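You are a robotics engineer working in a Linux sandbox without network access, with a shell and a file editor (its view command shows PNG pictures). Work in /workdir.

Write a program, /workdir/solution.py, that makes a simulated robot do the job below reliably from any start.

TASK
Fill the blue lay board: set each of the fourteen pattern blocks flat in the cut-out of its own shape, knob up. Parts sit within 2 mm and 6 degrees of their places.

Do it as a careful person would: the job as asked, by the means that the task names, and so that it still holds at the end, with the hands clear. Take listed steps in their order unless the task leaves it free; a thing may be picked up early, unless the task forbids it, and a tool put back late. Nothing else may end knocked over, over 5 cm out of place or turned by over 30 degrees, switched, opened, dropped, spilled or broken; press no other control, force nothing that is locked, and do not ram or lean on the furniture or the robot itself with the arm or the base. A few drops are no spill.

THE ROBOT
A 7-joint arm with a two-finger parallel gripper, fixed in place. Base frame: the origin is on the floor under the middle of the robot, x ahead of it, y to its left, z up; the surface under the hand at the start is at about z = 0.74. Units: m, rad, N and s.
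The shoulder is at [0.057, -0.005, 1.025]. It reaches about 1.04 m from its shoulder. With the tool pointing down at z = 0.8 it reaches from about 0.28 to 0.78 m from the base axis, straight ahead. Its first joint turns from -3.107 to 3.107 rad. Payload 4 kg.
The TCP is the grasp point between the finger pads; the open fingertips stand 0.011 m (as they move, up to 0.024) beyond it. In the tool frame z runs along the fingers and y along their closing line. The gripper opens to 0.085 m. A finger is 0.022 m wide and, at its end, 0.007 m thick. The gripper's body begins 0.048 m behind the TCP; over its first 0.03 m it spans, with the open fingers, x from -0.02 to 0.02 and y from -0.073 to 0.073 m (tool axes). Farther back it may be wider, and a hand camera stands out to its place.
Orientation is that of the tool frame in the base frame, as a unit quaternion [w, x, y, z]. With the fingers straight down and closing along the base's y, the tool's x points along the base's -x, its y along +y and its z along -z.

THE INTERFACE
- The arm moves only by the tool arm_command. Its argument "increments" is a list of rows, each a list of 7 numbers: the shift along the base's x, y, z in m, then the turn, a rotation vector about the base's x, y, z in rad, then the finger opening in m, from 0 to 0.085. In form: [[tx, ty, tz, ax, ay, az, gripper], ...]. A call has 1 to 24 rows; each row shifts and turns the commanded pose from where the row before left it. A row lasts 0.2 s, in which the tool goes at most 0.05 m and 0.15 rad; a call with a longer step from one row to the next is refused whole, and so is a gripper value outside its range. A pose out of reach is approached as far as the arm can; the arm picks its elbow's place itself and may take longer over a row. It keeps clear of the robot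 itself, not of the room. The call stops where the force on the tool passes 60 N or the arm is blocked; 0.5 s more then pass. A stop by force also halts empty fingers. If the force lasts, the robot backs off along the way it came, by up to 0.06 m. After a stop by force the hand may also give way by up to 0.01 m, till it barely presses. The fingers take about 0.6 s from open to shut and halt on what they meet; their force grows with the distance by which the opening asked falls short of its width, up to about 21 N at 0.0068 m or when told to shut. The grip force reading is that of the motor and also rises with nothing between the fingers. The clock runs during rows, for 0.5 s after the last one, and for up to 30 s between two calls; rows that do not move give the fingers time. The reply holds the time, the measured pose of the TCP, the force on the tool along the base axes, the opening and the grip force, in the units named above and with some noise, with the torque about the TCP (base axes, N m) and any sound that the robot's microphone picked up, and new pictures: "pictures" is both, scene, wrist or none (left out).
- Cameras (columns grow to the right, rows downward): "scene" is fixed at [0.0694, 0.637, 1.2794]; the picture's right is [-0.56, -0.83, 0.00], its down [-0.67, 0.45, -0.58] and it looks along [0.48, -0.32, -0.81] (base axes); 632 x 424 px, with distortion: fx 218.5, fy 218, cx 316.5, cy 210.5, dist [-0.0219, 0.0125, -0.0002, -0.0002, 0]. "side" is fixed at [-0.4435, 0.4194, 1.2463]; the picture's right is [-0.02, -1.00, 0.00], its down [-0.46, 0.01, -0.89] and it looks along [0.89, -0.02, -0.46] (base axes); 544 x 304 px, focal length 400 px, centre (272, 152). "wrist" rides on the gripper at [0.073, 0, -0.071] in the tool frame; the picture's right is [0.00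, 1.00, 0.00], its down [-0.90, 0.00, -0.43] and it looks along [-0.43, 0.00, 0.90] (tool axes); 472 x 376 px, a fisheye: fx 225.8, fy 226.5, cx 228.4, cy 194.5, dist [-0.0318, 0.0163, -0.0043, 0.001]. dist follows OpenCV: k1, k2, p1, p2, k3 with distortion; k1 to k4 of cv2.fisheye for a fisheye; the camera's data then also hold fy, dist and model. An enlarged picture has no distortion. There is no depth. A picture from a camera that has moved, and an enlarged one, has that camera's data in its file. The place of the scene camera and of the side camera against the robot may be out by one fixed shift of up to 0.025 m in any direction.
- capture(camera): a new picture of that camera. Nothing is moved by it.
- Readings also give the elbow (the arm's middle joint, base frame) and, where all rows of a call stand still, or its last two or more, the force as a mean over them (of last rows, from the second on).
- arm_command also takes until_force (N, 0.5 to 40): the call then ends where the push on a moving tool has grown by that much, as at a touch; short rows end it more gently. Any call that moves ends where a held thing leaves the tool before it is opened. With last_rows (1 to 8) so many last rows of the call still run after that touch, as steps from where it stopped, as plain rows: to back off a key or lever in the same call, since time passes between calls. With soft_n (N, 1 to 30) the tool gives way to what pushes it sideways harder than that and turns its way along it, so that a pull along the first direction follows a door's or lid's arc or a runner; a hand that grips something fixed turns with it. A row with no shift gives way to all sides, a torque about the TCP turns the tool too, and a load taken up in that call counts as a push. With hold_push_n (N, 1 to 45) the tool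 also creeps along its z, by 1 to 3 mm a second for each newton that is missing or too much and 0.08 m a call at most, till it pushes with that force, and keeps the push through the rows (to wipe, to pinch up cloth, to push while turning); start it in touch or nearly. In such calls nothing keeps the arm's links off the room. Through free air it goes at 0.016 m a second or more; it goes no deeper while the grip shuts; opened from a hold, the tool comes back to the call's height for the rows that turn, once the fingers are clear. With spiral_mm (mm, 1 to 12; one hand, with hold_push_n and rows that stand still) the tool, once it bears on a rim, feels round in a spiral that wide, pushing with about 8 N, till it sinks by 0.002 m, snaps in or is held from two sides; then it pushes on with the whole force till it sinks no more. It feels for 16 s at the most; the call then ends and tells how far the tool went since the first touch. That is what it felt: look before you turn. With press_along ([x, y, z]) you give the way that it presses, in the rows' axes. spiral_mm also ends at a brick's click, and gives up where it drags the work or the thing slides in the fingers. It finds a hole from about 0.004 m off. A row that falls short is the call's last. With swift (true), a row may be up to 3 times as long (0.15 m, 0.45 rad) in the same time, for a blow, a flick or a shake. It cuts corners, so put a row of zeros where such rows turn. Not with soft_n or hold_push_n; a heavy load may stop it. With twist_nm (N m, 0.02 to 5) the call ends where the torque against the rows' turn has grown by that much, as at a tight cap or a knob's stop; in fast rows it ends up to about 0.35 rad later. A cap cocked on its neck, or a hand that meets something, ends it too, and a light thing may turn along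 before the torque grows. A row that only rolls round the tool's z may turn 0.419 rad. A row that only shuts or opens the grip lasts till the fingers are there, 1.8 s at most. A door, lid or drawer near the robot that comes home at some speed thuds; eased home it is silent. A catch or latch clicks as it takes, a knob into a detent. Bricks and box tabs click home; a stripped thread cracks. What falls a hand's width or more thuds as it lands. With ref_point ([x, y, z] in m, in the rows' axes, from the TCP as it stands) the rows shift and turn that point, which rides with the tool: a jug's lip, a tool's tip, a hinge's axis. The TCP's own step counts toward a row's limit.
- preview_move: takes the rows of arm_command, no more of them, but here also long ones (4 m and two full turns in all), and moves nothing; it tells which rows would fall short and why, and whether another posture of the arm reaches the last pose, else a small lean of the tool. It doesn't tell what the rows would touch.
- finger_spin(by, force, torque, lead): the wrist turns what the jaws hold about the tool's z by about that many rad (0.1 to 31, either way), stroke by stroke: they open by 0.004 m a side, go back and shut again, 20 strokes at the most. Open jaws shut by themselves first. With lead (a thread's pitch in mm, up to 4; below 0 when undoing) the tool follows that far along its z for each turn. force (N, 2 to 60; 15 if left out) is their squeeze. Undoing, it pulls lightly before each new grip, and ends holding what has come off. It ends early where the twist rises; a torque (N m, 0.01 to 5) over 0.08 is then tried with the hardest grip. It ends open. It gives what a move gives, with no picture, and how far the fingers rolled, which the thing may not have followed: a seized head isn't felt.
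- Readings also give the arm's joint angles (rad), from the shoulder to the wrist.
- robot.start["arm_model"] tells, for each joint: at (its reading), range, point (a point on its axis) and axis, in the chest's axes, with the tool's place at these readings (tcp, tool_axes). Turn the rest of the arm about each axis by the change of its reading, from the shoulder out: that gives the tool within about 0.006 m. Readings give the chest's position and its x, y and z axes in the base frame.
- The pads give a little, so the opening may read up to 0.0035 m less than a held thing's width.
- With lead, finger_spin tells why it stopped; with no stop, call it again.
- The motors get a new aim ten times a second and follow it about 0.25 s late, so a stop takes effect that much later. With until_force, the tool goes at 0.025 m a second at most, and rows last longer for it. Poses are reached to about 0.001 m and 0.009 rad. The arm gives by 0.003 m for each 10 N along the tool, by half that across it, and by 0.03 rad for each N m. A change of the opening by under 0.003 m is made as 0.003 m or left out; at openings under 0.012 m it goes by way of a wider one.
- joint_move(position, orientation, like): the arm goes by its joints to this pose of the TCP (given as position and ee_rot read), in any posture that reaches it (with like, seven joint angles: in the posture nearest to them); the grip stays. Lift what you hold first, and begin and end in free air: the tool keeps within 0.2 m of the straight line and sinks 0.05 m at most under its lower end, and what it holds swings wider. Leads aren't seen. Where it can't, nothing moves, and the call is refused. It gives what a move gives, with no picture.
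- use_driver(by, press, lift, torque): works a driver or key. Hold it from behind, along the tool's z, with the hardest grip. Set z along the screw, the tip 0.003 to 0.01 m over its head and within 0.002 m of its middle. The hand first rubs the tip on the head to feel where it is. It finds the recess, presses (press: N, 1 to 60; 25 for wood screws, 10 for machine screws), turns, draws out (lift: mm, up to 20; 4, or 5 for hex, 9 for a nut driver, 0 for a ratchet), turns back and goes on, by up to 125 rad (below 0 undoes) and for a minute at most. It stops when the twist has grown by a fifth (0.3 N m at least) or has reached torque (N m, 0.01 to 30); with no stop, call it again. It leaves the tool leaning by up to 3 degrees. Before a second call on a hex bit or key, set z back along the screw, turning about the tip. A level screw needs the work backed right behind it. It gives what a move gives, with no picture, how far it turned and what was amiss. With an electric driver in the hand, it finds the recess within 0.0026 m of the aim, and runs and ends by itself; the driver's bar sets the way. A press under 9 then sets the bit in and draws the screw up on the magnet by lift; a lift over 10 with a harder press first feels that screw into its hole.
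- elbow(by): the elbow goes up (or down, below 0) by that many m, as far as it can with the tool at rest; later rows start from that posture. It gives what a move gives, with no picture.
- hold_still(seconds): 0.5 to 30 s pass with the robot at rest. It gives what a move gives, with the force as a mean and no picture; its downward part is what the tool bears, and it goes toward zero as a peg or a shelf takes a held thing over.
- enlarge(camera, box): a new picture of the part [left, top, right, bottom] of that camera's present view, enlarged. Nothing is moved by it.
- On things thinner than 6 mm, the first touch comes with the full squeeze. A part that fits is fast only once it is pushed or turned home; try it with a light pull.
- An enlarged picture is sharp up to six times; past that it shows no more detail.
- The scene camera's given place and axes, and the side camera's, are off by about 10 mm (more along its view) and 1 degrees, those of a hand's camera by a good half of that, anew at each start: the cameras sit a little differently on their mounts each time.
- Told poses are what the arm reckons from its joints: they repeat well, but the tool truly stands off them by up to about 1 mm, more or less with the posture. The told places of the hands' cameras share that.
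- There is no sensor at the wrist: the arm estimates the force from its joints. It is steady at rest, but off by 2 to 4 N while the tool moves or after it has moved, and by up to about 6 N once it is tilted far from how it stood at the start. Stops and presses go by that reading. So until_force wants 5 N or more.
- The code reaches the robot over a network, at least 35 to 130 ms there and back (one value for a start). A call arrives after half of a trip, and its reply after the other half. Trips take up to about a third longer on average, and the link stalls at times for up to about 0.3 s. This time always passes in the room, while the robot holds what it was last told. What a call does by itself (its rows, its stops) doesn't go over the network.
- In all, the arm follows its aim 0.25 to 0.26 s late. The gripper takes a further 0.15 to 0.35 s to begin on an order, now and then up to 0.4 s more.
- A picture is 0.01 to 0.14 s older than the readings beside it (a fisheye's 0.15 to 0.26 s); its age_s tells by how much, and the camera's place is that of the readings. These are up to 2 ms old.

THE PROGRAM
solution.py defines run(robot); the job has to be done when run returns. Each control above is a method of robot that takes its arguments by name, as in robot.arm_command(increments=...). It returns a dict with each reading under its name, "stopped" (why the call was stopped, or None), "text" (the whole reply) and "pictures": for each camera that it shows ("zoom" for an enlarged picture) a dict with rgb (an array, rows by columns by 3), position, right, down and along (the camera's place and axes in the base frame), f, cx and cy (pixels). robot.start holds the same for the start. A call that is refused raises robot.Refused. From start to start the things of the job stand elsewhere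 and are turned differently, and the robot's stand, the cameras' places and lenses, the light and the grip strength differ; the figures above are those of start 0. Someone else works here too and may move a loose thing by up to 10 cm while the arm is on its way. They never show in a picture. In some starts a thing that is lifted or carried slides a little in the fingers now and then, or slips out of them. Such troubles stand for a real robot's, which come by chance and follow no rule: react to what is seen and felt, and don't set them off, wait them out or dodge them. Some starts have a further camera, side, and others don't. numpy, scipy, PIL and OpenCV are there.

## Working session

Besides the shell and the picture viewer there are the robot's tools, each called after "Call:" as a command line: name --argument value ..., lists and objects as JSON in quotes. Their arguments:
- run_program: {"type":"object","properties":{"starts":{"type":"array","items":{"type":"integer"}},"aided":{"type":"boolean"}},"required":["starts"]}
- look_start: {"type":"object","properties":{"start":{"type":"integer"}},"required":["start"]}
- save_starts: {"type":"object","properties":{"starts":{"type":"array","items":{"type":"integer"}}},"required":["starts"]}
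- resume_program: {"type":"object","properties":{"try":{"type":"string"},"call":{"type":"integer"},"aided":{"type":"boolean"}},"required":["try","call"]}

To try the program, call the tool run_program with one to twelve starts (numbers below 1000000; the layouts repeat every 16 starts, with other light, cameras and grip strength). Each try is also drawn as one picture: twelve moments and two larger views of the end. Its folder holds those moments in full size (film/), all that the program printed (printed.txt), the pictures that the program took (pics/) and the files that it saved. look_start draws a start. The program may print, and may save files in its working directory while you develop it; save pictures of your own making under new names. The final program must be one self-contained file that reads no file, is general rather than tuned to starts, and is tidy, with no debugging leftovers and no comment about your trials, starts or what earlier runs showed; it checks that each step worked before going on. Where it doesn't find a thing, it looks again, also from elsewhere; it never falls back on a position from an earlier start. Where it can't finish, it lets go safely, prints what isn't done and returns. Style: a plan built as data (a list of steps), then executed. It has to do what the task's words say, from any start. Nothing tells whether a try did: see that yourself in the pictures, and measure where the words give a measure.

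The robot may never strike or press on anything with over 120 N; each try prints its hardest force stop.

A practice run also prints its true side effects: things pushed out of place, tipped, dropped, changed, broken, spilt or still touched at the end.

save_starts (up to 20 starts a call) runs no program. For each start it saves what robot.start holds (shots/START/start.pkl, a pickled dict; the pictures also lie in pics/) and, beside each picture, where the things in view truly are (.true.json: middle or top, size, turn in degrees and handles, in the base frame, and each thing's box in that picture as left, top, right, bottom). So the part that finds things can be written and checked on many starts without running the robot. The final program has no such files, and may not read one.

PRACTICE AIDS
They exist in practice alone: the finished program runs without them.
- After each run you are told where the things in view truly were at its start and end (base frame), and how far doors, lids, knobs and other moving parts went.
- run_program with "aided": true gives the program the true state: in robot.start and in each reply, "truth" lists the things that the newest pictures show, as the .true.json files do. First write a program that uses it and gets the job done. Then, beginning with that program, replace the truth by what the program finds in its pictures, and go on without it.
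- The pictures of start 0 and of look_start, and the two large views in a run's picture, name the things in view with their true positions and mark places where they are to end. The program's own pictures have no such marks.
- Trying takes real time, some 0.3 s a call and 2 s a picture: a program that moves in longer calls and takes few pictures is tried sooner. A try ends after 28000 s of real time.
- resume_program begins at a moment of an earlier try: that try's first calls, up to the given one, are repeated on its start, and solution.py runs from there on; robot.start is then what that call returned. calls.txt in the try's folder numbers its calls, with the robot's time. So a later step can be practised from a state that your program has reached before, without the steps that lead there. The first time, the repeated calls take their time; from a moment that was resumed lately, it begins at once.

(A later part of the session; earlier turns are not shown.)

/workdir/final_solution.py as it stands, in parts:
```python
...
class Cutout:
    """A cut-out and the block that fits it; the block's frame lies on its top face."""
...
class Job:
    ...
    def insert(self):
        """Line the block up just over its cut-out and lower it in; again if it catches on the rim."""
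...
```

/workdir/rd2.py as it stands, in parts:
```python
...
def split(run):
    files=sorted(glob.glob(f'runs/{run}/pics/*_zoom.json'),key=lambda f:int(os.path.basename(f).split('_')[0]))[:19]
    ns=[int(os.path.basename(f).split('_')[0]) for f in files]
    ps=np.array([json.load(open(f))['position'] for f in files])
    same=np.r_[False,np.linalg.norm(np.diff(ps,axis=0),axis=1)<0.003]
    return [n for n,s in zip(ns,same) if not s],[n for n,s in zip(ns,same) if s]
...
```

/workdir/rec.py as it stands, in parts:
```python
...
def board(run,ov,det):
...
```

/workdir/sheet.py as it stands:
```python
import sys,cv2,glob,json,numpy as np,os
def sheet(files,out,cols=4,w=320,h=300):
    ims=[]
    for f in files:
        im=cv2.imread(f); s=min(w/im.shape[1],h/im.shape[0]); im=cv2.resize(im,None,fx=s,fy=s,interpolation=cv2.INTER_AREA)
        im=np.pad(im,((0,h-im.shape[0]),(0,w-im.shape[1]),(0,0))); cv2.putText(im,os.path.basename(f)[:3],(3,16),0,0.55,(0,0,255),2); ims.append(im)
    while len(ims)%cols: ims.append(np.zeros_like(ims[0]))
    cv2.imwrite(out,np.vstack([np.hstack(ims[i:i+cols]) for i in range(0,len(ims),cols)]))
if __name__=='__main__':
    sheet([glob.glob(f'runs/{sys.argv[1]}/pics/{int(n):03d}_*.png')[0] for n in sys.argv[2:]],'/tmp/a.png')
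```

Call:
run_program --starts '[6000,6001,6002,6003,6004,6005,6006,6007]'

```text
start 6000: the program ran to its end; ended at 692 s after 629 calls; force stops 0; side effects: none; picture: runs/040_start6000/film.png
truly, at the start (base frame, m): skirt block middle [0.584, 0.226, 0.753], turned -50.0 degrees; skirt block middle [0.096, 0.44, 0.753], turned 132.0 degrees; bodice block middle [0.346, 0.154, 0.753], turned -136.0 degrees; bodice block middle [0.268, 0.705, 0.753], turned -60.0 degrees; bodice block middle [0.41, 0.583, 0.753], turned 31.0 degrees; bodice block middle [0.639, -0.048, 0.753], turned -58.0 degrees; sleeve block middle [0.119, 0.643, 0.753], turned 92.0 degrees; sleeve block middle [0.734, 0.155, 0.753], turned -30.0 degrees; yoke block middle [0.198, 0.518, 0.753], turned 168.0 degrees; collar block middle [0.619, 0.378, 0.753], turned 32.0 degrees; facing block middle [0.149, 0.345, 0.753], turned -25.0 degrees; pocket block middle [0.538, 0.067, 0.753], turned 176.0 degrees; cuff block middle [0.493, 0.01, 0.753], turned -94.0 degrees; cuff block middle [0.244, 0.585, 0.753], turned -99.0 degrees; lay board middle [0.37, 0.373, 0.749], turned -45.0 degrees
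truly, at the end (base frame, m): skirt block middle [0.257, 0.428, 0.767], turned -45.0 degrees; skirt block middle [0.302, 0.381, 0.767], turned 135.0 degrees; bodice block middle [0.326, 0.51, 0.767], turned -45.0 degrees; bodice block middle [0.368, 0.468, 0.767], turned -45.0 degrees; bodice block middle [0.41, 0.427, 0.767], turned -45.0 degrees; bodice block middle [0.451, 0.385, 0.767], turned -45.0 degrees; sleeve block middle [0.379, 0.351, 0.767], turned -46.0 degrees; sleeve block middle [0.486, 0.32, 0.767], turned -45.0 degrees; yoke block middle [0.519, 0.354, 0.767], turned -45.0 degrees; collar block middle [0.345, 0.317, 0.767], turned -45.0 degrees; facing block middle [0.423, 0.303, 0.767], turned -44.0 degrees; pocket block middle [0.459, 0.27, 0.767], turned -45.0 degrees; cuff block middle [0.312, 0.301, 0.767], turned -45.0 degrees; cuff block middle [0.401, 0.263, 0.767], turned -45.0 degrees; lay board middle [0.37, 0.373, 0.749], turned -45.0 degrees
bring_over: a block slipped out of the fingers
identify: no block where one was expected
bring_over: a block slipped out of the fingers
bring_over: a block slipped out of the fingers
pick: a block was moved
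identify: no block where one was expected
All 14 blocks lie in their cut-outs.

start 6001: the program ran to its end; ended at 480 s after 475 calls; force stops 0; side effects: none; picture: runs/040_start6001/film.png
truly, at the start (base frame, m): skirt block middle [0.585, -0.469, 0.753], turned -101.0 degrees; skirt block middle [0.644, 0.461, 0.753], turned -147.0 degrees; bodice block middle [0.356, -0.323, 0.753], turned 151.0 degrees; bodice block middle [0.499, 0.375, 0.753], turned -110.0 degrees; bodice block middle [0.531, 0.27, 0.753], turned -117.0 degrees; bodice block middle [0.406, -0.212, 0.753], turned 98.0 degrees; sleeve block middle [0.397, 0.268, 0.753], turned -177.0 degrees; sleeve block middle [0.66, -0.357, 0.753], turned -146.0 degrees; yoke block middle [0.454, 0.495, 0.753], turned 8.0 degrees; collar block middle [0.56, -0.29, 0.753], turned -53.0 degrees; facing block middle [0.371, 0.419, 0.753], turned 105.0 degrees; pocket block middle [0.447, -0.385, 0.753], turned 3.0 degrees; cuff block middle [0.63, -0.253, 0.753], turned -113.0 degrees; cuff block middle [0.305, 0.228, 0.753], turned -115.0 degrees; lay board middle [0.525, 0.002, 0.749], turned -90.0 degrees
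truly, at the end (base frame, m): skirt block middle [0.485, 0.121, 0.767], turned -90.0 degrees; skirt block middle [0.483, 0.056, 0.767], turned 90.0 degrees; bodice block middle [0.592, 0.13, 0.767], turned -90.0 degrees; bodice block middle [0.592, 0.07, 0.767], turned -90.0 degrees; bodice block middle [0.591, 0.012, 0.767], turned -90.0 degrees; bodice block middle [0.592, -0.047, 0.767], turned -90.0 degrees; sleeve block middle [0.571, -0.117, 0.767], turned -90.0 degrees; sleeve block middle [0.516, -0.019, 0.767], turned -90.0 degrees; yoke block middle [0.618, -0.116, 0.767], turned -90.0 degrees; collar block middle [0.469, -0.019, 0.767], turned -90.0 degrees; facing block middle [0.514, -0.085, 0.767], turned -90.0 degrees; pocket block middle [0.515, -0.134, 0.767], turned -90.0 degrees; cuff block middle [0.434, -0.007, 0.767], turned -90.0 degrees; cuff block middle [0.469, -0.097, 0.767], turned -89.0 degrees; lay board middle [0.525, 0.002, 0.749], turned -90.0 degrees
bring_over: a block slipped out of the fingers
identify: no block where one was expected
All 14 blocks lie in their cut-outs.

start 6002: the program ran to its end; ended at 619 s after 574 calls; force stops 0; side effects: none; picture: runs/040_start6002/film.png
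truly, at the start (base frame, m): skirt block middle [0.499, -0.234, 0.753], turned 97.0 degrees; skirt block middle [0.412, 0.355, 0.753], turned -5.0 degrees; bodice block middle [0.364, -0.273, 0.753], turned -8.0 degrees; bodice block middle [0.642, 0.492, 0.753], turned 49.0 degrees; bodice block middle [0.68, 0.319, 0.753], turned -1.0 degrees; bodice block middle [0.551, -0.373, 0.753], turned -21.0 degrees; sleeve block middle [0.477, 0.482, 0.753], turned -115.0 degrees; sleeve block middle [0.638, -0.219, 0.753], turned -109.0 degrees; yoke block middle [0.56, 0.329, 0.753], turned 8.0 degrees; collar block middle [0.363, -0.196, 0.753], turned 5.0 degrees; facing block middle [0.695, 0.214, 0.753], turned -17.0 degrees; pocket block middle [0.664, -0.34, 0.753], turned 70.0 degrees; cuff block middle [0.711, -0.124, 0.753], turned -114.0 degrees; cuff block middle [0.332, 0.387, 0.753], turned -84.0 degrees; lay board middle [0.525, 0.052, 0.749], turned -90.0 degrees
truly, at the end (base frame, m): skirt block middle [0.484, 0.172, 0.767], turned -90.0 degrees; skirt block middle [0.483, 0.106, 0.767], turned 90.0 degrees; bodice block middle [0.591, 0.18, 0.767], turned -90.0 degrees; bodice block middle [0.592, 0.121, 0.767], turned -90.0 degrees; bodice block middle [0.591, 0.061, 0.767], turned -90.0 degrees; bodice block middle [0.592, 0.003, 0.767], turned -90.0 degrees; sleeve block middle [0.516, 0.032, 0.767], turned -90.0 degrees; sleeve block middle [0.57, -0.067, 0.767], turned -90.0 degrees; yoke block middle [0.617, -0.067, 0.767], turned -90.0 degrees; collar block middle [0.469, 0.031, 0.767], turned -90.0 degrees; facing block middle [0.515, -0.035, 0.767], turned -90.0 degrees; pocket block middle [0.515, -0.084, 0.767], turned -90.0 degrees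; cuff block middle [0.469, -0.048, 0.767], turned -90.0 degrees; cuff block middle [0.433, 0.042, 0.767], turned -90.0 degrees; lay board middle [0.525, 0.052, 0.749], turned -90.0 degrees
check: a block does not lie flat in its cut-out
pick: a block slipped out of the fingers
All 14 blocks lie in their cut-outs.

start 6003: the program ran to its end; ended at 573 s after 486 calls; force stops 0; side effects: none; picture: runs/040_start6003/film.png
truly, at the start (base frame, m): skirt block middle [0.621, -0.288, 0.753], turned 131.0 degrees; skirt block middle [0.347, 0.218, 0.753], turned 70.0 degrees; bodice block middle [0.5, -0.57, 0.753], turned 21.0 degrees; bodice block middle [0.611, 0.353, 0.753], turned -114.0 degrees; bodice block middle [0.661, -0.054, 0.753], turned -57.0 degrees; bodice block middle [0.46, -0.312, 0.753], turned 104.0 degrees; sleeve block middle [0.445, 0.326, 0.753], turned -158.0 degrees; sleeve block middle [0.424, -0.437, 0.753], turned 87.0 degrees; yoke block middle [0.452, 0.218, 0.753], turned -92.0 degrees; collar block middle [0.629, -0.416, 0.753], turned 148.0 degrees; facing block middle [0.556, 0.248, 0.753], turned -159.0 degrees; pocket block middle [0.537, -0.4, 0.753], turned 32.0 degrees; cuff block middle [0.311, -0.264, 0.753], turned -132.0 degrees; cuff block middle [0.326, 0.402, 0.753], turned -48.0 degrees
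truly, at the end (base frame, m): skirt block middle [0.434, 0.071, 0.767], turned -90.0 degrees; skirt block middle [0.434, 0.006, 0.767], turned 90.0 degrees; bodice block middle [0.541, 0.08, 0.767], turned -90.0 degrees; bodice block middle [0.541, 0.02, 0.767], turned -90.0 degrees; bodice block middle [0.542, -0.039, 0.767], turned -90.0 degrees; bodice block middle [0.542, -0.097, 0.767], turned -90.0 degrees; sleeve block middle [0.466, -0.069, 0.767], turned -90.0 degrees; sleeve block middle [0.52, -0.167, 0.767], turned -90.0 degrees; yoke block middle [0.567, -0.166, 0.767], turned -90.0 degrees; collar block middle [0.419, -0.069, 0.767], turned -90.0 degrees; facing block middle [0.465, -0.135, 0.767], turned -90.0 degrees; pocket block middle [0.465, -0.185, 0.767], turned -90.0 degrees; cuff block middle [0.383, -0.058, 0.767], turned -90.0 degrees; cuff block middle [0.419, -0.148, 0.767], turned -90.0 degrees; lay board middle [0.475, -0.048, 0.749], turned -90.0 degrees
All 14 blocks lie in their cut-outs.

start 6004: the program ran to its end; ended at 542 s after 473 calls; force stops 0; side effects: none; picture: runs/040_start6004/film.png
truly, at the start (base frame, m): skirt block middle [0.716, 0.247, 0.753], turned 99.0 degrees; skirt block middle [0.182, 0.497, 0.753], turned 42.0 degrees; bodice block middle [0.595, 0.183, 0.753], turned 6.0 degrees; bodice block middle [0.193, 0.664, 0.753], turned 95.0 degrees; bodice block middle [0.158, 0.784, 0.753], turned 84.0 degrees; bodice block middle [0.586, 0.057, 0.753], turned -143.0 degrees; sleeve block middle [0.028, 0.565, 0.753], turned 54.0 degrees; sleeve block middle [0.692, 0.079, 0.753], turned 99.0 degrees; yoke block middle [0.079, 0.474, 0.753], turned 104.0 degrees; collar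 block middle [0.34, 0.218, 0.753], turned 51.0 degrees; facing block middle [0.294, 0.566, 0.753], turned -16.0 degrees; pocket block middle [0.807, 0.093, 0.753], turned 5.0 degrees; cuff block middle [0.652, -0.045, 0.753], turned -76.0 degrees; cuff block middle [0.075, 0.652, 0.753], turned 127.0 degrees; lay board middle [0.441, 0.373, 0.749], turned -45.0 degrees
truly, at the end (base frame, m): skirt block middle [0.328, 0.428, 0.767], turned -45.0 degrees; skirt block middle [0.373, 0.382, 0.767], turned 135.0 degrees; bodice block middle [0.397, 0.51, 0.767], turned -45.0 degrees; bodice block middle [0.439, 0.467, 0.767], turned -45.0 degrees; bodice block middle [0.481, 0.426, 0.767], turned -45.0 degrees; bodice block middle [0.523, 0.385, 0.767], turned -45.0 degrees; sleeve block middle [0.556, 0.32, 0.767], turned -45.0 degrees; sleeve block middle [0.449, 0.351, 0.767], turned -45.0 degrees; yoke block middle [0.59, 0.354, 0.767], turned -45.0 degrees; collar block middle [0.416, 0.318, 0.767], turned -45.0 degrees; facing block middle [0.495, 0.303, 0.767], turned -45.0 degrees; pocket block middle [0.53, 0.27, 0.767], turned -45.0 degrees; cuff block middle [0.472, 0.262, 0.767], turned -45.0 degrees; cuff block middle [0.383, 0.301, 0.767], turned -45.0 degrees; lay board middle [0.441, 0.373, 0.749], turned -45.0 degrees
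All 14 blocks lie in their cut-outs.

start 6005: the program ran to its end; ended at 601 s after 520 calls; force stops 0; side effects: none; picture: runs/040_start6005/film.png
truly, at the start (base frame, m): skirt block middle [0.708, -0.262, 0.753], turned 131.0 degrees; skirt block middle [0.468, 0.229, 0.753], turned -96.0 degrees; bodice block middle [0.421, -0.473, 0.753], turned 110.0 degrees; bodice block middle [0.694, 0.318, 0.753], turned -8.0 degrees; bodice block middle [0.45, 0.355, 0.753], turned 147.0 degrees; bodice block middle [0.434, -0.252, 0.753], turned -145.0 degrees; sleeve block middle [0.421, 0.521, 0.753], turned -157.0 degrees; sleeve block middle [0.61, -0.463, 0.753], turned 8.0 degrees; yoke block middle [0.569, 0.463, 0.753], turned -92.0 degrees; collar block middle [0.401, -0.095, 0.753], turned 113.0 degrees; facing block middle [0.563, 0.351, 0.753], turned 5.0 degrees; pocket block middle [0.56, -0.226, 0.753], turned 22.0 degrees; cuff block middle [0.511, -0.365, 0.753], turned -165.0 degrees; cuff block middle [0.723, 0.454, 0.753], turned 2.0 degrees; lay board middle [0.575, 0.002, 0.749], turned -90.0 degrees
truly, at the end (base frame, m): skirt block middle [0.535, 0.121, 0.767], turned -90.0 degrees; skirt block middle [0.533, 0.057, 0.767], turned 90.0 degrees; bodice block middle [0.641, 0.13, 0.767], turned -90.0 degrees; bodice block middle [0.642, 0.071, 0.767], turned -90.0 degrees; bodice block middle [0.642, 0.011, 0.767], turned -90.0 degrees; bodice block middle [0.642, -0.047, 0.767], turned -90.0 degrees; sleeve block middle [0.62, -0.116, 0.767], turned -90.0 degrees; sleeve block middle [0.566, -0.018, 0.767], turned -90.0 degrees; yoke block middle [0.667, -0.117, 0.767], turned -90.0 degrees; collar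 block middle [0.519, -0.018, 0.767], turned -90.0 degrees; facing block middle [0.564, -0.085, 0.767], turned -91.0 degrees; pocket block middle [0.565, -0.133, 0.767], turned -90.0 degrees; cuff block middle [0.519, -0.098, 0.767], turned -90.0 degrees; cuff block middle [0.483, -0.008, 0.767], turned -90.0 degrees; lay board middle [0.575, 0.002, 0.749], turned -90.0 degrees
insert: a block slipped out of the fingers
All 14 blocks lie in their cut-outs.

start 6006: the program ran to its end; ended at 572 s after 510 calls; force stops 0; side effects: none; picture: runs/040_start6006/film.png
truly, at the start (base frame, m): skirt block middle [0.65, 0.245, 0.753], turned 100.0 degrees; skirt block middle [0.178, 0.309, 0.753], turned -121.0 degrees; bodice block middle [0.515, 0.021, 0.753], turned 84.0 degrees; bodice block middle [0.246, 0.672, 0.753], turned 130.0 degrees; bodice block middle [0.361, 0.636, 0.753], turned 27.0 degrees; bodice block middle [0.427, 0.09, 0.753], turned -1.0 degrees; sleeve block middle [0.139, 0.79, 0.753], turned 9.0 degrees; sleeve block middle [0.682, 0.042, 0.753], turned 19.0 degrees; yoke block middle [0.444, 0.545, 0.753], turned -142.0 degrees; collar block middle [0.535, 0.454, 0.753], turned 115.0 degrees; facing block middle [0.094, 0.597, 0.753], turned -17.0 degrees; pocket block middle [0.736, 0.176, 0.753], turned -16.0 degrees; cuff block middle [0.515, 0.177, 0.753], turned -109.0 degrees; cuff block middle [0.091, 0.693, 0.753], turned 145.0 degrees; lay board middle [0.37, 0.373, 0.749], turned -45.0 degrees
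truly, at the end (base frame, m): skirt block middle [0.257, 0.428, 0.767], turned -45.0 degrees; skirt block middle [0.302, 0.382, 0.767], turned 135.0 degrees; bodice block middle [0.326, 0.51, 0.767], turned -45.0 degrees; bodice block middle [0.369, 0.467, 0.767], turned -45.0 degrees; bodice block middle [0.411, 0.426, 0.767], turned -45.0 degrees; bodice block middle [0.452, 0.385, 0.767], turned -45.0 degrees; sleeve block middle [0.486, 0.32, 0.767], turned -45.0 degrees; sleeve block middle [0.378, 0.351, 0.767], turned -45.0 degrees; yoke block middle [0.52, 0.354, 0.767], turned -45.0 degrees; collar block middle [0.344, 0.319, 0.767], turned -45.0 degrees; facing block middle [0.424, 0.303, 0.767], turned -45.0 degrees; pocket block middle [0.46, 0.269, 0.767], turned -45.0 degrees; cuff block middle [0.401, 0.262, 0.767], turned -45.0 degrees; cuff block middle [0.312, 0.301, 0.767], turned -45.0 degrees; lay board middle [0.37, 0.373, 0.749], turned -45.0 degrees
bring_near: a block was moved
All 14 blocks lie in their cut-outs.

start 6007: the program ran to its end; ended at 536 s after 516 calls; force stops 0; side effects: none; picture: runs/040_start6007/film.png
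truly, at the start (base frame, m): skirt block middle [0.712, -0.276, 0.753], turned 114.0 degrees; skirt block middle [0.516, 0.322, 0.753], turned -94.0 degrees; bodice block middle [0.484, -0.388, 0.753], turned -90.0 degrees; bodice block middle [0.465, 0.556, 0.753], turned -107.0 degrees; bodice block middle [0.649, 0.38, 0.753], turned -77.0 degrees; bodice block middle [0.447, -0.087, 0.753], turned 81.0 degrees; sleeve block middle [0.451, 0.195, 0.753], turned -128.0 degrees; sleeve block middle [0.603, -0.449, 0.753], turned 77.0 degrees; yoke block middle [0.779, 0.274, 0.753], turned -94.0 degrees; collar block middle [0.543, -0.306, 0.753], turned -93.0 degrees; facing block middle [0.455, 0.399, 0.753], turned 77.0 degrees; pocket block middle [0.447, -0.173, 0.753], turned -55.0 degrees; cuff block middle [0.706, -0.367, 0.753], turned 158.0 degrees; cuff block middle [0.752, 0.494, 0.753], turned -7.0 degrees
truly, at the end (base frame, m): skirt block middle [0.584, 0.172, 0.767], turned -90.0 degrees; skirt block middle [0.583, 0.107, 0.767], turned 90.0 degrees; bodice block middle [0.691, 0.18, 0.767], turned -90.0 degrees; bodice block middle [0.691, 0.12, 0.767], turned -89.0 degrees; bodice block middle [0.691, 0.061, 0.767], turned -90.0 degrees; bodice block middle [0.692, 0.003, 0.767], turned -90.0 degrees; sleeve block middle [0.616, 0.031, 0.767], turned -90.0 degrees; sleeve block middle [0.67, -0.067, 0.767], turned -90.0 degrees; yoke block middle [0.717, -0.066, 0.767], turned -90.0 degrees; collar block middle [0.569, 0.032, 0.767], turned -90.0 degrees; facing block middle [0.614, -0.035, 0.767], turned -90.0 degrees; pocket block middle [0.615, -0.084, 0.767], turned -90.0 degrees; cuff block middle [0.533, 0.042, 0.767], turned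 -90.0 degrees; cuff block middle [0.569, -0.048, 0.767], turned -90.0 degrees; lay board middle [0.625, 0.052, 0.749], turned -90.0 degrees
bring_near: a block slipped out of the fingers
All 14 blocks lie in their cut-outs.
```

Call:
run_program --starts '[6008,6009,6010,6011,6012,6013,6014,6015]'

```text
start 6008: the program ran to its end; ended at 604 s after 541 calls; force stops 0; side effects: none; picture: runs/041_start6008/film.png
truly, at the start (base frame, m): skirt block middle [0.618, -0.081, 0.753], turned 80.0 degrees; skirt block middle [0.224, 0.27, 0.753], turned 45.0 degrees; bodice block middle [0.837, 0.115, 0.753], turned -121.0 degrees; bodice block middle [0.323, 0.578, 0.753], turned -110.0 degrees; bodice block middle [0.161, 0.772, 0.753], turned -138.0 degrees; bodice block middle [0.461, 0.009, 0.753], turned 43.0 degrees; sleeve block middle [0.147, 0.579, 0.753], turned -126.0 degrees; sleeve block middle [0.594, 0.386, 0.753], turned -136.0 degrees; yoke block middle [0.139, 0.428, 0.753], turned 65.0 degrees; collar block middle [0.686, 0.278, 0.753], turned -57.0 degrees; facing block middle [0.258, 0.714, 0.753], turned 131.0 degrees; pocket block middle [0.524, 0.119, 0.753], turned 71.0 degrees; cuff block middle [0.674, 0.043, 0.753], turned 147.0 degrees; cuff block middle [0.244, 0.508, 0.753], turned -23.0 degrees; lay board middle [0.405, 0.337, 0.749], turned -45.0 degrees
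truly, at the end (base frame, m): skirt block middle [0.293, 0.393, 0.767], turned -45.0 degrees; skirt block middle [0.337, 0.346, 0.767], turned 135.0 degrees; bodice block middle [0.361, 0.475, 0.767], turned -45.0 degrees; bodice block middle [0.404, 0.432, 0.767], turned -45.0 degrees; bodice block middle [0.446, 0.391, 0.767], turned -45.0 degrees; bodice block middle [0.487, 0.35, 0.767], turned -45.0 degrees; sleeve block middle [0.414, 0.316, 0.767], turned -45.0 degrees; sleeve block middle [0.522, 0.285, 0.767], turned -45.0 degrees; yoke block middle [0.554, 0.318, 0.767], turned -45.0 degrees; collar block middle [0.381, 0.282, 0.767], turned -46.0 degrees; facing block middle [0.46, 0.268, 0.767], turned -45.0 degrees; pocket block middle [0.495, 0.234, 0.767], turned -45.0 degrees; cuff block middle [0.347, 0.265, 0.767], turned -45.0 degrees; cuff block middle [0.436, 0.228, 0.767], turned -45.0 degrees; lay board middle [0.405, 0.337, 0.749], turned -45.0 degrees
bring_over: a block slipped out of the fingers
identify: no block where one was expected
All 14 blocks lie in their cut-outs.

start 6009: the program ran to its end; ended at 610 s after 556 calls; force stops 0; side effects: none; picture: runs/041_start6009/film.png
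truly, at the start (base frame, m): skirt block middle [0.635, 0.236, 0.753], turned -28.0 degrees; skirt block middle [0.128, 0.652, 0.753], turned 148.0 degrees; bodice block middle [0.593, 0.011, 0.753], turned -151.0 degrees; bodice block middle [0.263, 0.744, 0.753], turned -119.0 degrees; bodice block middle [0.423, 0.618, 0.753], turned 51.0 degrees; bodice block middle [0.512, 0.094, 0.753], turned -18.0 degrees; sleeve block middle [0.252, 0.586, 0.753], turned -107.0 degrees; sleeve block middle [0.732, -0.056, 0.753], turned 174.0 degrees; yoke block middle [0.378, 0.712, 0.753], turned -46.0 degrees; collar block middle [0.649, 0.079, 0.753], turned -17.0 degrees; facing block middle [0.197, 0.504, 0.753], turned 12.0 degrees; pocket block middle [0.784, 0.129, 0.753], turned 129.0 degrees; cuff block middle [0.703, 0.328, 0.753], turned -40.0 degrees; cuff block middle [0.045, 0.695, 0.753], turned 164.0 degrees; lay board middle [0.441, 0.373, 0.749], turned -45.0 degrees
truly, at the end (base frame, m): skirt block middle [0.328, 0.428, 0.767], turned -45.0 degrees; skirt block middle [0.373, 0.382, 0.767], turned 135.0 degrees; bodice block middle [0.396, 0.51, 0.767], turned -45.0 degrees; bodice block middle [0.439, 0.468, 0.767], turned -45.0 degrees; bodice block middle [0.481, 0.427, 0.767], turned -45.0 degrees; bodice block middle [0.522, 0.386, 0.767], turned -45.0 degrees; sleeve block middle [0.45, 0.352, 0.767], turned -45.0 degrees; sleeve block middle [0.557, 0.321, 0.767], turned -45.0 degrees; yoke block middle [0.59, 0.354, 0.767], turned -45.0 degrees; collar block middle [0.416, 0.318, 0.767], turned -45.0 degrees; facing block middle [0.495, 0.304, 0.767], turned -45.0 degrees; pocket block middle [0.529, 0.27, 0.767], turned -45.0 degrees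; cuff block middle [0.383, 0.301, 0.767], turned -45.0 degrees; cuff block middle [0.472, 0.262, 0.767], turned -45.0 degrees; lay board middle [0.441, 0.373, 0.749], turned -45.0 degrees
pick: a block was moved
identify: no block where one was expected
All 14 blocks lie in their cut-outs.

start 6010: the program ran to its end; ended at 722 s after 727 calls; force stops 0; side effects: none; picture: runs/041_start6010/film.png
truly, at the start (base frame, m): skirt block middle [0.575, -0.182, 0.753], turned -73.0 degrees; skirt block middle [0.388, 0.316, 0.753], turned 88.0 degrees; bodice block middle [0.427, -0.284, 0.753], turned -116.0 degrees; bodice block middle [0.325, 0.413, 0.753], turned 167.0 degrees; bodice block middle [0.652, 0.13, 0.753], turned -21.0 degrees; bodice block middle [0.336, -0.423, 0.753], turned -106.0 degrees; sleeve block middle [0.345, 0.515, 0.753], turned 38.0 degrees; sleeve block middle [0.636, -0.311, 0.753], turned 164.0 degrees; yoke block middle [0.305, 0.184, 0.753], turned -70.0 degrees; collar block middle [0.531, -0.298, 0.753], turned -71.0 degrees; facing block middle [0.556, 0.552, 0.753], turned -64.0 degrees; pocket block middle [0.495, -0.423, 0.753], turned -73.0 degrees; cuff block middle [0.462, -0.187, 0.753], turned 49.0 degrees; cuff block middle [0.569, 0.29, 0.753], turned 41.0 degrees; lay board middle [0.475, 0.052, 0.749], turned -90.0 degrees
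truly, at the end (base frame, m): skirt block middle [0.434, 0.171, 0.767], turned -90.0 degrees; skirt block middle [0.433, 0.107, 0.767], turned 90.0 degrees; bodice block middle [0.541, 0.181, 0.767], turned -90.0 degrees; bodice block middle [0.542, 0.12, 0.767], turned -90.0 degrees; bodice block middle [0.541, 0.061, 0.767], turned -90.0 degrees; bodice block middle [0.541, 0.003, 0.767], turned -90.0 degrees; sleeve block middle [0.52, -0.067, 0.767], turned -90.0 degrees; sleeve block middle [0.466, 0.031, 0.767], turned -90.0 degrees; yoke block middle [0.567, -0.067, 0.767], turned -90.0 degrees; collar block middle [0.419, 0.031, 0.767], turned -90.0 degrees; facing block middle [0.464, -0.036, 0.767], turned -90.0 degrees; pocket block middle [0.506, -0.174, 0.752], turned -83.0 degrees; cuff block middle [0.383, 0.043, 0.767], turned -90.0 degrees; cuff block middle [0.42, -0.047, 0.767], turned -90.0 degrees; lay board middle [0.475, 0.052, 0.749], turned -90.0 degrees
bring_over: a block slipped out of the fingers
identify: no block where one was expected
identify: a block lies on its side
set_upright: a block on its side cannot be taken
identify: a block lies on its side
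set_upright: a block on its side cannot be taken
identify: a block lies on its side
set_upright: a block on its side cannot be taken
identify: a block lies on its side
set_upright: a block on its side cannot be taken
identify: a block lies on its side
set_upright: a block on its side cannot be taken
identify: a block lies on its side
set_upright: a block on its side cannot be taken
Not done: no block lies flat in the cut-outs at [[0.467, -0.084]].

start 6011: the program ran to its end; ended at 535 s after 481 calls; force stops 0; side effects: none; picture: runs/041_start6011/film.png
truly, at the start (base frame, m): skirt block middle [0.391, -0.346, 0.753], turned 97.0 degrees; skirt block middle [0.293, -0.054, 0.753], turned -179.0 degrees; bodice block middle [0.297, -0.18, 0.753], turned -157.0 degrees; bodice block middle [0.572, 0.354, 0.753], turned -94.0 degrees; bodice block middle [0.518, 0.144, 0.753], turned -66.0 degrees; bodice block middle [0.482, -0.452, 0.753], turned -152.0 degrees; sleeve block middle [0.413, 0.257, 0.753], turned -175.0 degrees; sleeve block middle [0.641, -0.357, 0.753], turned -88.0 degrees; yoke block middle [0.453, 0.422, 0.753], turned -87.0 degrees; collar block middle [0.607, -0.466, 0.753], turned 71.0 degrees; facing block middle [0.292, 0.261, 0.753], turned -82.0 degrees; pocket block middle [0.529, -0.326, 0.753], turned 101.0 degrees; cuff block middle [0.646, -0.138, 0.753], turned 158.0 degrees; cuff block middle [0.396, 0.156, 0.753], turned -20.0 degrees; lay board middle [0.475, -0.098, 0.749], turned -90.0 degrees
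truly, at the end (base frame, m): skirt block middle [0.434, 0.021, 0.767], turned -90.0 degrees; skirt block middle [0.433, -0.043, 0.767], turned 90.0 degrees; bodice block middle [0.541, 0.03, 0.767], turned -90.0 degrees; bodice block middle [0.541, -0.03, 0.767], turned -90.0 degrees; bodice block middle [0.542, -0.089, 0.767], turned -90.0 degrees; bodice block middle [0.542, -0.147, 0.767], turned -90.0 degrees; sleeve block middle [0.52, -0.217, 0.767], turned -90.0 degrees; sleeve block middle [0.466, -0.119, 0.767], turned -90.0 degrees; yoke block middle [0.567, -0.216, 0.767], turned -90.0 degrees; collar block middle [0.418, -0.118, 0.767], turned -90.0 degrees; facing block middle [0.465, -0.185, 0.767], turned -90.0 degrees; pocket block middle [0.465, -0.233, 0.767], turned -90.0 degrees; cuff block middle [0.419, -0.198, 0.767], turned -90.0 degrees; cuff block middle [0.383, -0.108, 0.767], turned -90.0 degrees; lay board middle [0.475, -0.098, 0.749], turned -90.0 degrees
All 14 blocks lie in their cut-outs.

start 6012: the program ran to its end; ended at 492 s after 466 calls; force stops 0; side effects: none; picture: runs/041_start6012/film.png
truly, at the start (base frame, m): skirt block middle [0.805, 0.049, 0.753], turned -128.0 degrees; skirt block middle [0.219, 0.528, 0.753], turned -95.0 degrees; bodice block middle [0.579, -0.017, 0.753], turned -154.0 degrees; bodice block middle [0.273, 0.666, 0.753], turned -30.0 degrees; bodice block middle [0.091, 0.635, 0.753], turned -2.0 degrees; bodice block middle [0.556, 0.118, 0.753], turned 54.0 degrees; sleeve block middle [0.345, 0.601, 0.753], turned 122.0 degrees; sleeve block middle [0.631, 0.243, 0.753], turned 30.0 degrees; yoke block middle [0.227, 0.276, 0.753], turned 110.0 degrees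; collar block middle [0.443, 0.066, 0.753], turned -103.0 degrees; facing block middle [0.144, 0.725, 0.753], turned 88.0 degrees; pocket block middle [0.673, 0.1, 0.753], turned -168.0 degrees; cuff block middle [0.643, -0.145, 0.753], turned -44.0 degrees; cuff block middle [0.036, 0.486, 0.753], turned 74.0 degrees; lay board middle [0.405, 0.337, 0.749], turned -45.0 degrees
truly, at the end (base frame, m): skirt block middle [0.292, 0.393, 0.767], turned -45.0 degrees; skirt block middle [0.337, 0.347, 0.767], turned 135.0 degrees; bodice block middle [0.361, 0.474, 0.767], turned -45.0 degrees; bodice block middle [0.404, 0.432, 0.767], turned -45.0 degrees; bodice block middle [0.446, 0.391, 0.767], turned -45.0 degrees; bodice block middle [0.487, 0.35, 0.767], turned -45.0 degrees; sleeve block middle [0.522, 0.285, 0.767], turned -45.0 degrees; sleeve block middle [0.414, 0.316, 0.767], turned -45.0 degrees; yoke block middle [0.555, 0.319, 0.767], turned -45.0 degrees; collar block middle [0.381, 0.282, 0.767], turned -45.0 degrees; facing block middle [0.459, 0.268, 0.767], turned -44.0 degrees; pocket block middle [0.494, 0.235, 0.767], turned -45.0 degrees; cuff block middle [0.437, 0.226, 0.767], turned -45.0 degrees; cuff block middle [0.348, 0.265, 0.767], turned -45.0 degrees; lay board middle [0.405, 0.337, 0.749], turned -45.0 degrees
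All 14 blocks lie in their cut-outs.

start 6013: the program ran to its end; ended at 520 s after 464 calls; force stops 0; side effects: none; picture: runs/041_start6013/film.png
truly, at the start (base frame, m): skirt block middle [0.568, 0.265, 0.753], turned -20.0 degrees; skirt block middle [0.06, 0.541, 0.753], turned 1.0 degrees; bodice block middle [0.705, 0.211, 0.753], turned -77.0 degrees; bodice block middle [0.236, 0.683, 0.753], turned 176.0 degrees; bodice block middle [-0.076, 0.617, 0.753], turned -127.0 degrees; bodice block middle [0.621, 0.003, 0.753], turned 139.0 degrees; sleeve block middle [0.152, 0.313, 0.753], turned 96.0 degrees; sleeve block middle [0.551, 0.44, 0.753], turned 54.0 degrees; yoke block middle [0.189, 0.592, 0.753], turned -34.0 degrees; collar block middle [0.248, 0.238, 0.753], turned 157.0 degrees; facing block middle [0.081, 0.669, 0.753], turned 62.0 degrees; pocket block middle [0.534, 0.114, 0.753], turned -81.0 degrees; cuff block middle [0.456, 0.15, 0.753], turned -127.0 degrees; cuff block middle [0.003, 0.738, 0.753], turned 49.0 degrees; lay board middle [0.334, 0.408, 0.749], turned -45.0 degrees
truly, at the end (base frame, m): skirt block middle [0.222, 0.463, 0.767], turned -45.0 degrees; skirt block middle [0.267, 0.417, 0.767], turned 135.0 degrees; bodice block middle [0.291, 0.546, 0.767], turned -45.0 degrees; bodice block middle [0.334, 0.503, 0.767], turned -45.0 degrees; bodice block middle [0.375, 0.462, 0.767], turned -45.0 degrees; bodice block middle [0.416, 0.42, 0.767], turned -45.0 degrees; sleeve block middle [0.343, 0.387, 0.767], turned -45.0 degrees; sleeve block middle [0.45, 0.356, 0.767], turned -45.0 degrees; yoke block middle [0.484, 0.389, 0.767], turned -45.0 degrees; collar block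 middle [0.309, 0.353, 0.767], turned -45.0 degrees; facing block middle [0.388, 0.339, 0.767], turned -46.0 degrees; pocket block middle [0.424, 0.305, 0.767], turned -45.0 degrees; cuff block middle [0.276, 0.337, 0.767], turned -46.0 degrees; cuff block middle [0.366, 0.298, 0.767], turned -45.0 degrees; lay board middle [0.334, 0.408, 0.749], turned -45.0 degrees
All 14 blocks lie in their cut-outs.

start 6014: the program ran to its end; ended at 535 s after 495 calls; force stops 0; side effects: none; picture: runs/041_start6014/film.png
truly, at the start (base frame, m): skirt block middle [0.766, 0.134, 0.753], turned -140.0 degrees; skirt block middle [0.171, 0.414, 0.753], turned -158.0 degrees; bodice block middle [0.852, -0.001, 0.753], turned -120.0 degrees; bodice block middle [0.331, 0.594, 0.753], turned -15.0 degrees; bodice block middle [0.52, 0.56, 0.753], turned 5.0 degrees; bodice block middle [0.722, 0.269, 0.753], turned 159.0 degrees; sleeve block middle [0.209, 0.605, 0.753], turned -148.0 degrees; sleeve block middle [0.655, 0.101, 0.753], turned -10.0 degrees; yoke block middle [0.266, 0.478, 0.753], turned 159.0 degrees; collar block middle [0.711, -0.03, 0.753], turned 82.0 degrees; facing block middle [0.161, 0.672, 0.753], turned 2.0 degrees; pocket block middle [0.593, 0.039, 0.753], turned -25.0 degrees; cuff block middle [0.47, 0.089, 0.753], turned -105.0 degrees; cuff block middle [0.447, 0.609, 0.753], turned -126.0 degrees
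truly, at the end (base frame, m): skirt block middle [0.363, 0.393, 0.767], turned -45.0 degrees; skirt block middle [0.408, 0.346, 0.767], turned 135.0 degrees; bodice block middle [0.432, 0.475, 0.767], turned -45.0 degrees; bodice block middle [0.474, 0.433, 0.767], turned -45.0 degrees; bodice block middle [0.517, 0.391, 0.767], turned -45.0 degrees; bodice block middle [0.558, 0.349, 0.767], turned -45.0 degrees; sleeve block middle [0.485, 0.316, 0.767], turned -45.0 degrees; sleeve block middle [0.592, 0.285, 0.767], turned -45.0 degrees; yoke block middle [0.626, 0.319, 0.767], turned -45.0 degrees; collar block middle [0.451, 0.283, 0.767], turned -46.0 degrees; facing block middle [0.53, 0.268, 0.767], turned -46.0 degrees; pocket block middle [0.566, 0.234, 0.767], turned -45.0 degrees; cuff block middle [0.419, 0.265, 0.767], turned -45.0 degrees; cuff block middle [0.507, 0.226, 0.767], turned -45.0 degrees; lay board middle [0.476, 0.337, 0.749], turned -45.0 degrees
All 14 blocks lie in their cut-outs.

start 6015: the program ran to its end; ended at 547 s after 483 calls; force stops 0; side effects: none; picture: runs/041_start6015/film.png
truly, at the start (base frame, m): skirt block middle [0.691, 0.216, 0.753], turned -39.0 degrees; skirt block middle [0.073, 0.464, 0.753], turned -103.0 degrees; bodice block middle [0.689, -0.021, 0.753], turned 53.0 degrees; bodice block middle [0.267, 0.675, 0.753], turned 134.0 degrees; bodice block middle [0.548, 0.432, 0.753], turned 40.0 degrees; bodice block middle [0.495, 0.002, 0.753], turned -170.0 degrees; sleeve block middle [0.219, 0.449, 0.753], turned -158.0 degrees; sleeve block middle [0.807, -0.001, 0.753], turned -152.0 degrees; yoke block middle [0.293, 0.606, 0.753], turned 61.0 degrees; collar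 block middle [0.578, 0.062, 0.753], turned 125.0 degrees; facing block middle [0.091, 0.619, 0.753], turned 80.0 degrees; pocket block middle [0.743, 0.103, 0.753], turned -162.0 degrees; cuff block middle [0.687, -0.165, 0.753], turned -103.0 degrees; cuff block middle [0.449, 0.524, 0.753], turned -16.0 degrees; lay board middle [0.441, 0.302, 0.749], turned -45.0 degrees
truly, at the end (base frame, m): skirt block middle [0.327, 0.357, 0.767], turned -45.0 degrees; skirt block middle [0.373, 0.311, 0.767], turned 135.0 degrees; bodice block middle [0.397, 0.439, 0.767], turned -45.0 degrees; bodice block middle [0.439, 0.397, 0.767], turned -45.0 degrees; bodice block middle [0.481, 0.356, 0.767], turned -45.0 degrees; bodice block middle [0.522, 0.314, 0.767], turned -45.0 degrees; sleeve block middle [0.449, 0.28, 0.767], turned -45.0 degrees; sleeve block middle [0.557, 0.25, 0.767], turned -45.0 degrees; yoke block middle [0.59, 0.283, 0.767], turned -45.0 degrees; collar block middle [0.415, 0.248, 0.767], turned -45.0 degrees; facing block middle [0.495, 0.232, 0.767], turned -45.0 degrees; pocket block middle [0.53, 0.199, 0.767], turned -45.0 degrees; cuff block middle [0.383, 0.23, 0.767], turned -45.0 degrees; cuff block middle [0.471, 0.192, 0.767], turned -45.0 degrees; lay board middle [0.441, 0.302, 0.749], turned -45.0 degrees
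All 14 blocks lie in their cut-outs.
```

```bash
cd /workdir && cp solution.py fallback_final_v4.py && ls runs/041_start6010/pics/*.png | sed 's/.*\///; s/_.*//' | sort -n | tr '\n' ' '; echo; awk '{print $1,$4}' runs/041_start6010/calls.txt | sed -n '480,727p' | awk '{printf "%s:%s ",$1,substr($2,1,4)}'
```

```text
000 000 000 005 006 007 008 009 011 012 013 014 015 016 017 018 019 020 021 027 033 038 044 049 053 057 062 066 072 076 085 088 090 094 098 103 112 114 116 120 124 131 139 142 144 147 152 156 164 167 169 173 177 181 194 198 202 207 211 215 219 224 228 236 238 240 244 248 252 260 262 264 267 272 276 284 286 288 291 295 299 307 309 311 313 317 321 325 333 335 337 340 342 344 347 351 356 363 365 367 370 375 379 393 397 404 407 409 411 414 418 422 436 440 448 450 452 454 457 461 466 480 484 492 494 496 498 501 505 509 513 517 521 525 530 534 538 542 546 550 554 558 562 566 571 575 579 583 587 591 595 599 603 607 611 616 620 624 628 632 636 640 644 648 652 656 660 665 669 673 677 681 685 689 693 697 701 705 709 714 718 722 726 730 734 738 742 746 750 754 758 762 766 771 775 
480:arm_ 481:enla 482:prev 483:prev 484:arm_ 485:enla 486:prev 487:prev 488:arm_ 489:enla 490:prev 491:prev 492:arm_ 493:capt 494:prev 495:prev 496:arm_ 497:enla 498:prev 499:prev 500:arm_ 501:enla 502:prev 503:prev 504:arm_ 505:enla 506:prev 507:prev 508:arm_ 509:enla 510:prev 511:prev 512:arm_ 513:enla 514:prev 515:prev 516:arm_ 517:enla 518:prev 519:prev 520:arm_ 521:enla 522:prev 523:prev 524:arm_ 525:enla 526:prev 527:prev 528:arm_ 529:capt 530:prev 531:prev 532:arm_ 533:enla 534:prev 535:prev 536:arm_ 537:enla 538:prev 539:prev 540:arm_ 541:enla 542:prev 543:prev 544:arm_ 545:enla 546:prev 547:prev 548:arm_ 549:enla 550:prev 551:prev 552:arm_ 553:enla 554:prev 555:prev 556:arm_ 557:enla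 558:prev 559:prev 560:arm_ 561:enla 562:prev 563:prev 564:arm_ 565:enla 566:prev 567:prev 568:arm_ 569:capt 570:prev 571:prev 572:arm_ 573:enla 574:prev 575:prev 576:arm_ 577:enla 578:prev 579:prev 580:arm_ 581:enla 582:prev 583:prev 584:arm_ 585:enla 586:prev 587:prev 588:arm_ 589:enla 590:prev 591:prev 592:arm_ 593:enla 594:prev 595:prev 596:arm_ 597:enla 598:prev 599:prev 600:arm_ 601:enla 602:prev 603:prev 604:arm_ 605:enla 606:prev 607:prev 608:arm_ 609:enla 610:prev 611:prev 612:arm_ 613:capt 614:prev 615:prev 616:arm_ 617:enla 618:prev 619:prev 620:arm_ 621:enla 622:prev 623:prev 624:arm_ 625:enla 626:prev 627:prev 628:arm_ 629:enla 630:prev 631:prev 632:arm_ 633:enla 634:prev 635:prev 636:arm_ 637:enla 638:prev 639:prev 640:arm_ 641:enla 642:prev 643:prev 644:arm_ 645:enla 646:prev 647:prev 648:arm_ 649:enla 650:prev 651:prev 652:arm_ 653:enla 654:prev 655:prev 656:arm_ 657:capt 658:prev 659:prev 660:arm_ 661:enla 662:prev 663:prev 664:arm_ 665:enla 666:prev 667:prev 668:arm_ 669:enla 670:prev 671:prev 672:arm_ 673:enla 674:prev 675:prev 676:arm_ 677:enla 678:prev 679:prev 680:arm_ 681:enla 682:prev 683:prev 684:arm_ 685:enla 686:prev 687:prev 688:arm_ 689:enla 690:prev 691:prev 692:arm_ 693:enla 694:prev 695:prev 696:arm_ 697:enla 698:prev 699:prev 700:arm_ 701:capt 702:prev 703:prev 704:arm_ 705:enla 706:prev 707:prev 708:arm_ 709:enla 710:prev 711:prev 712:arm_ 713:enla 714:prev 715:prev 716:arm_ 717:enla 718:prev 719:prev 720:arm_ 721:enla 722:prev 723:prev 724:arm_ 725:enla 726:prev 727:arm_ 
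```

View /workdir/runs/041_start6010/film.png

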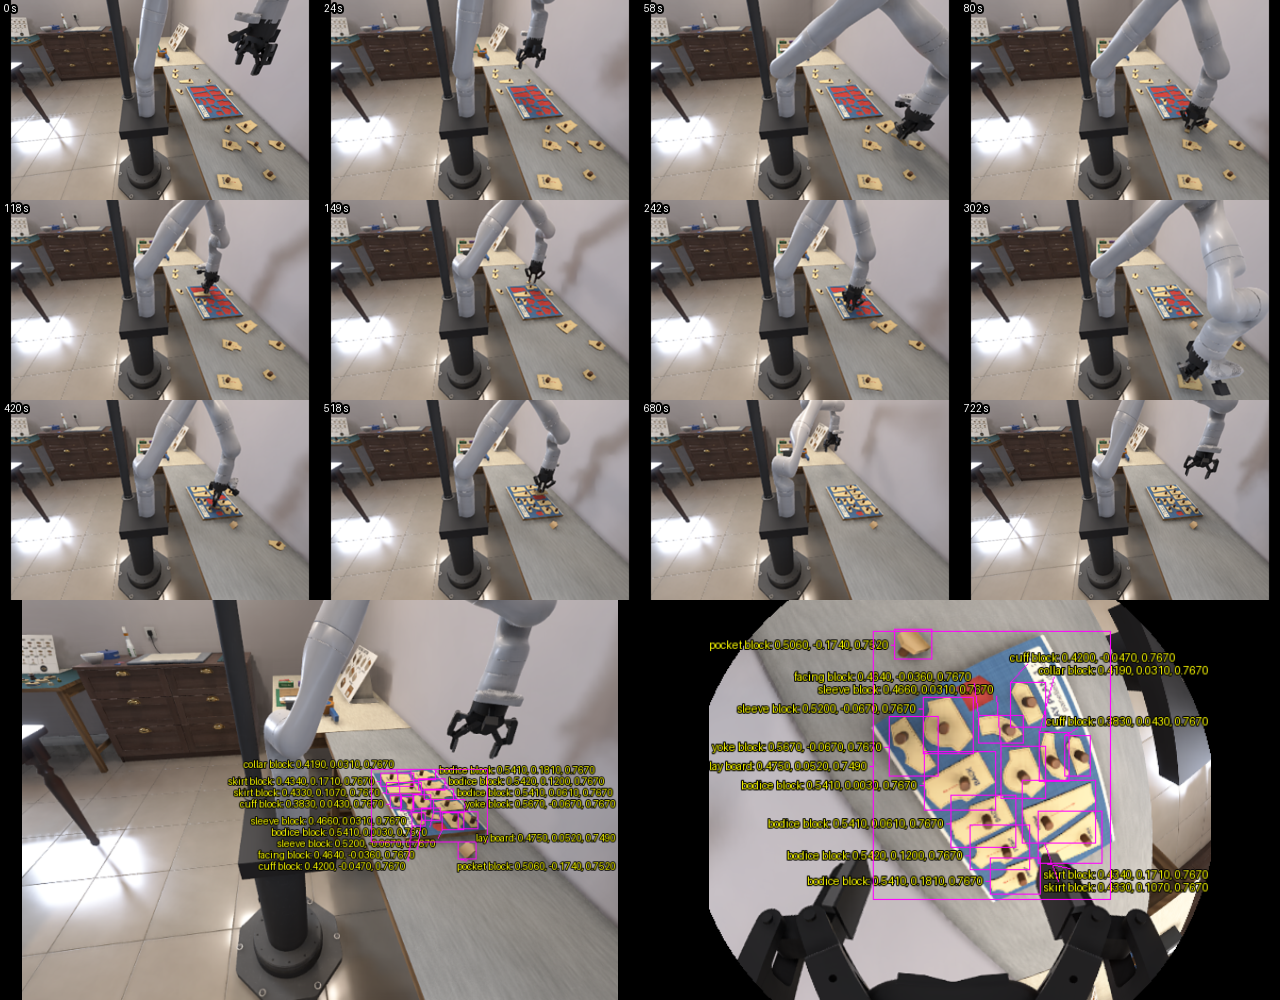

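```bash
cd /workdir && python3 sheet.py 041_start6010 181 215 219 562 566 607 611 656 660 705 709 771 && cat > /tmp/t.py <<'EOF'
import sys; sys.path.insert(0,'/workdir')
from rec import *
import rd2,pickle
run='041_start6010'
ov,det=rd2.split(run); print(ov,det)
mount,tint,outl=board(run,ov,det)
pickle.dump((mount,tint,outl),open('/tmp/b6010.pkl','wb'))
cuts=[Cutout(o) for o in outl]
for i,o in enumerate(outl): print(i,o.middle*1e3,round(o.area*1e6))
EOF
python3 /tmp/t.py
```

```text
[6, 27, 33, 38, 44] [7, 8, 9, 11, 12, 13, 14, 15, 16, 17, 18, 19, 20, 21]
[14, 14, 14, 14, 14]
mount [0.22 0.81 0.71] [  2.8  -10.45   0.89] 0.02833404784254271
0 [418.63 -46.24] 1159
1 [382.4   44.23] 1164
2 [466.86 -84.3 ] 1184
3 [417.86  31.24] 1375
4 [462.87 -34.19] 1136
5 [437.77 106.68] 5249
6 [516.56 -67.21] 2555
7 [462.23  31.15] 2555
8 [429.32 171.86] 5974
9 [538.96   0.63] 3744
10 [565.05 -67.07] 1905
11 [538.92  63.99] 3736
12 [535.94 118.36] 3562
13 [535.94 183.69] 3577
```

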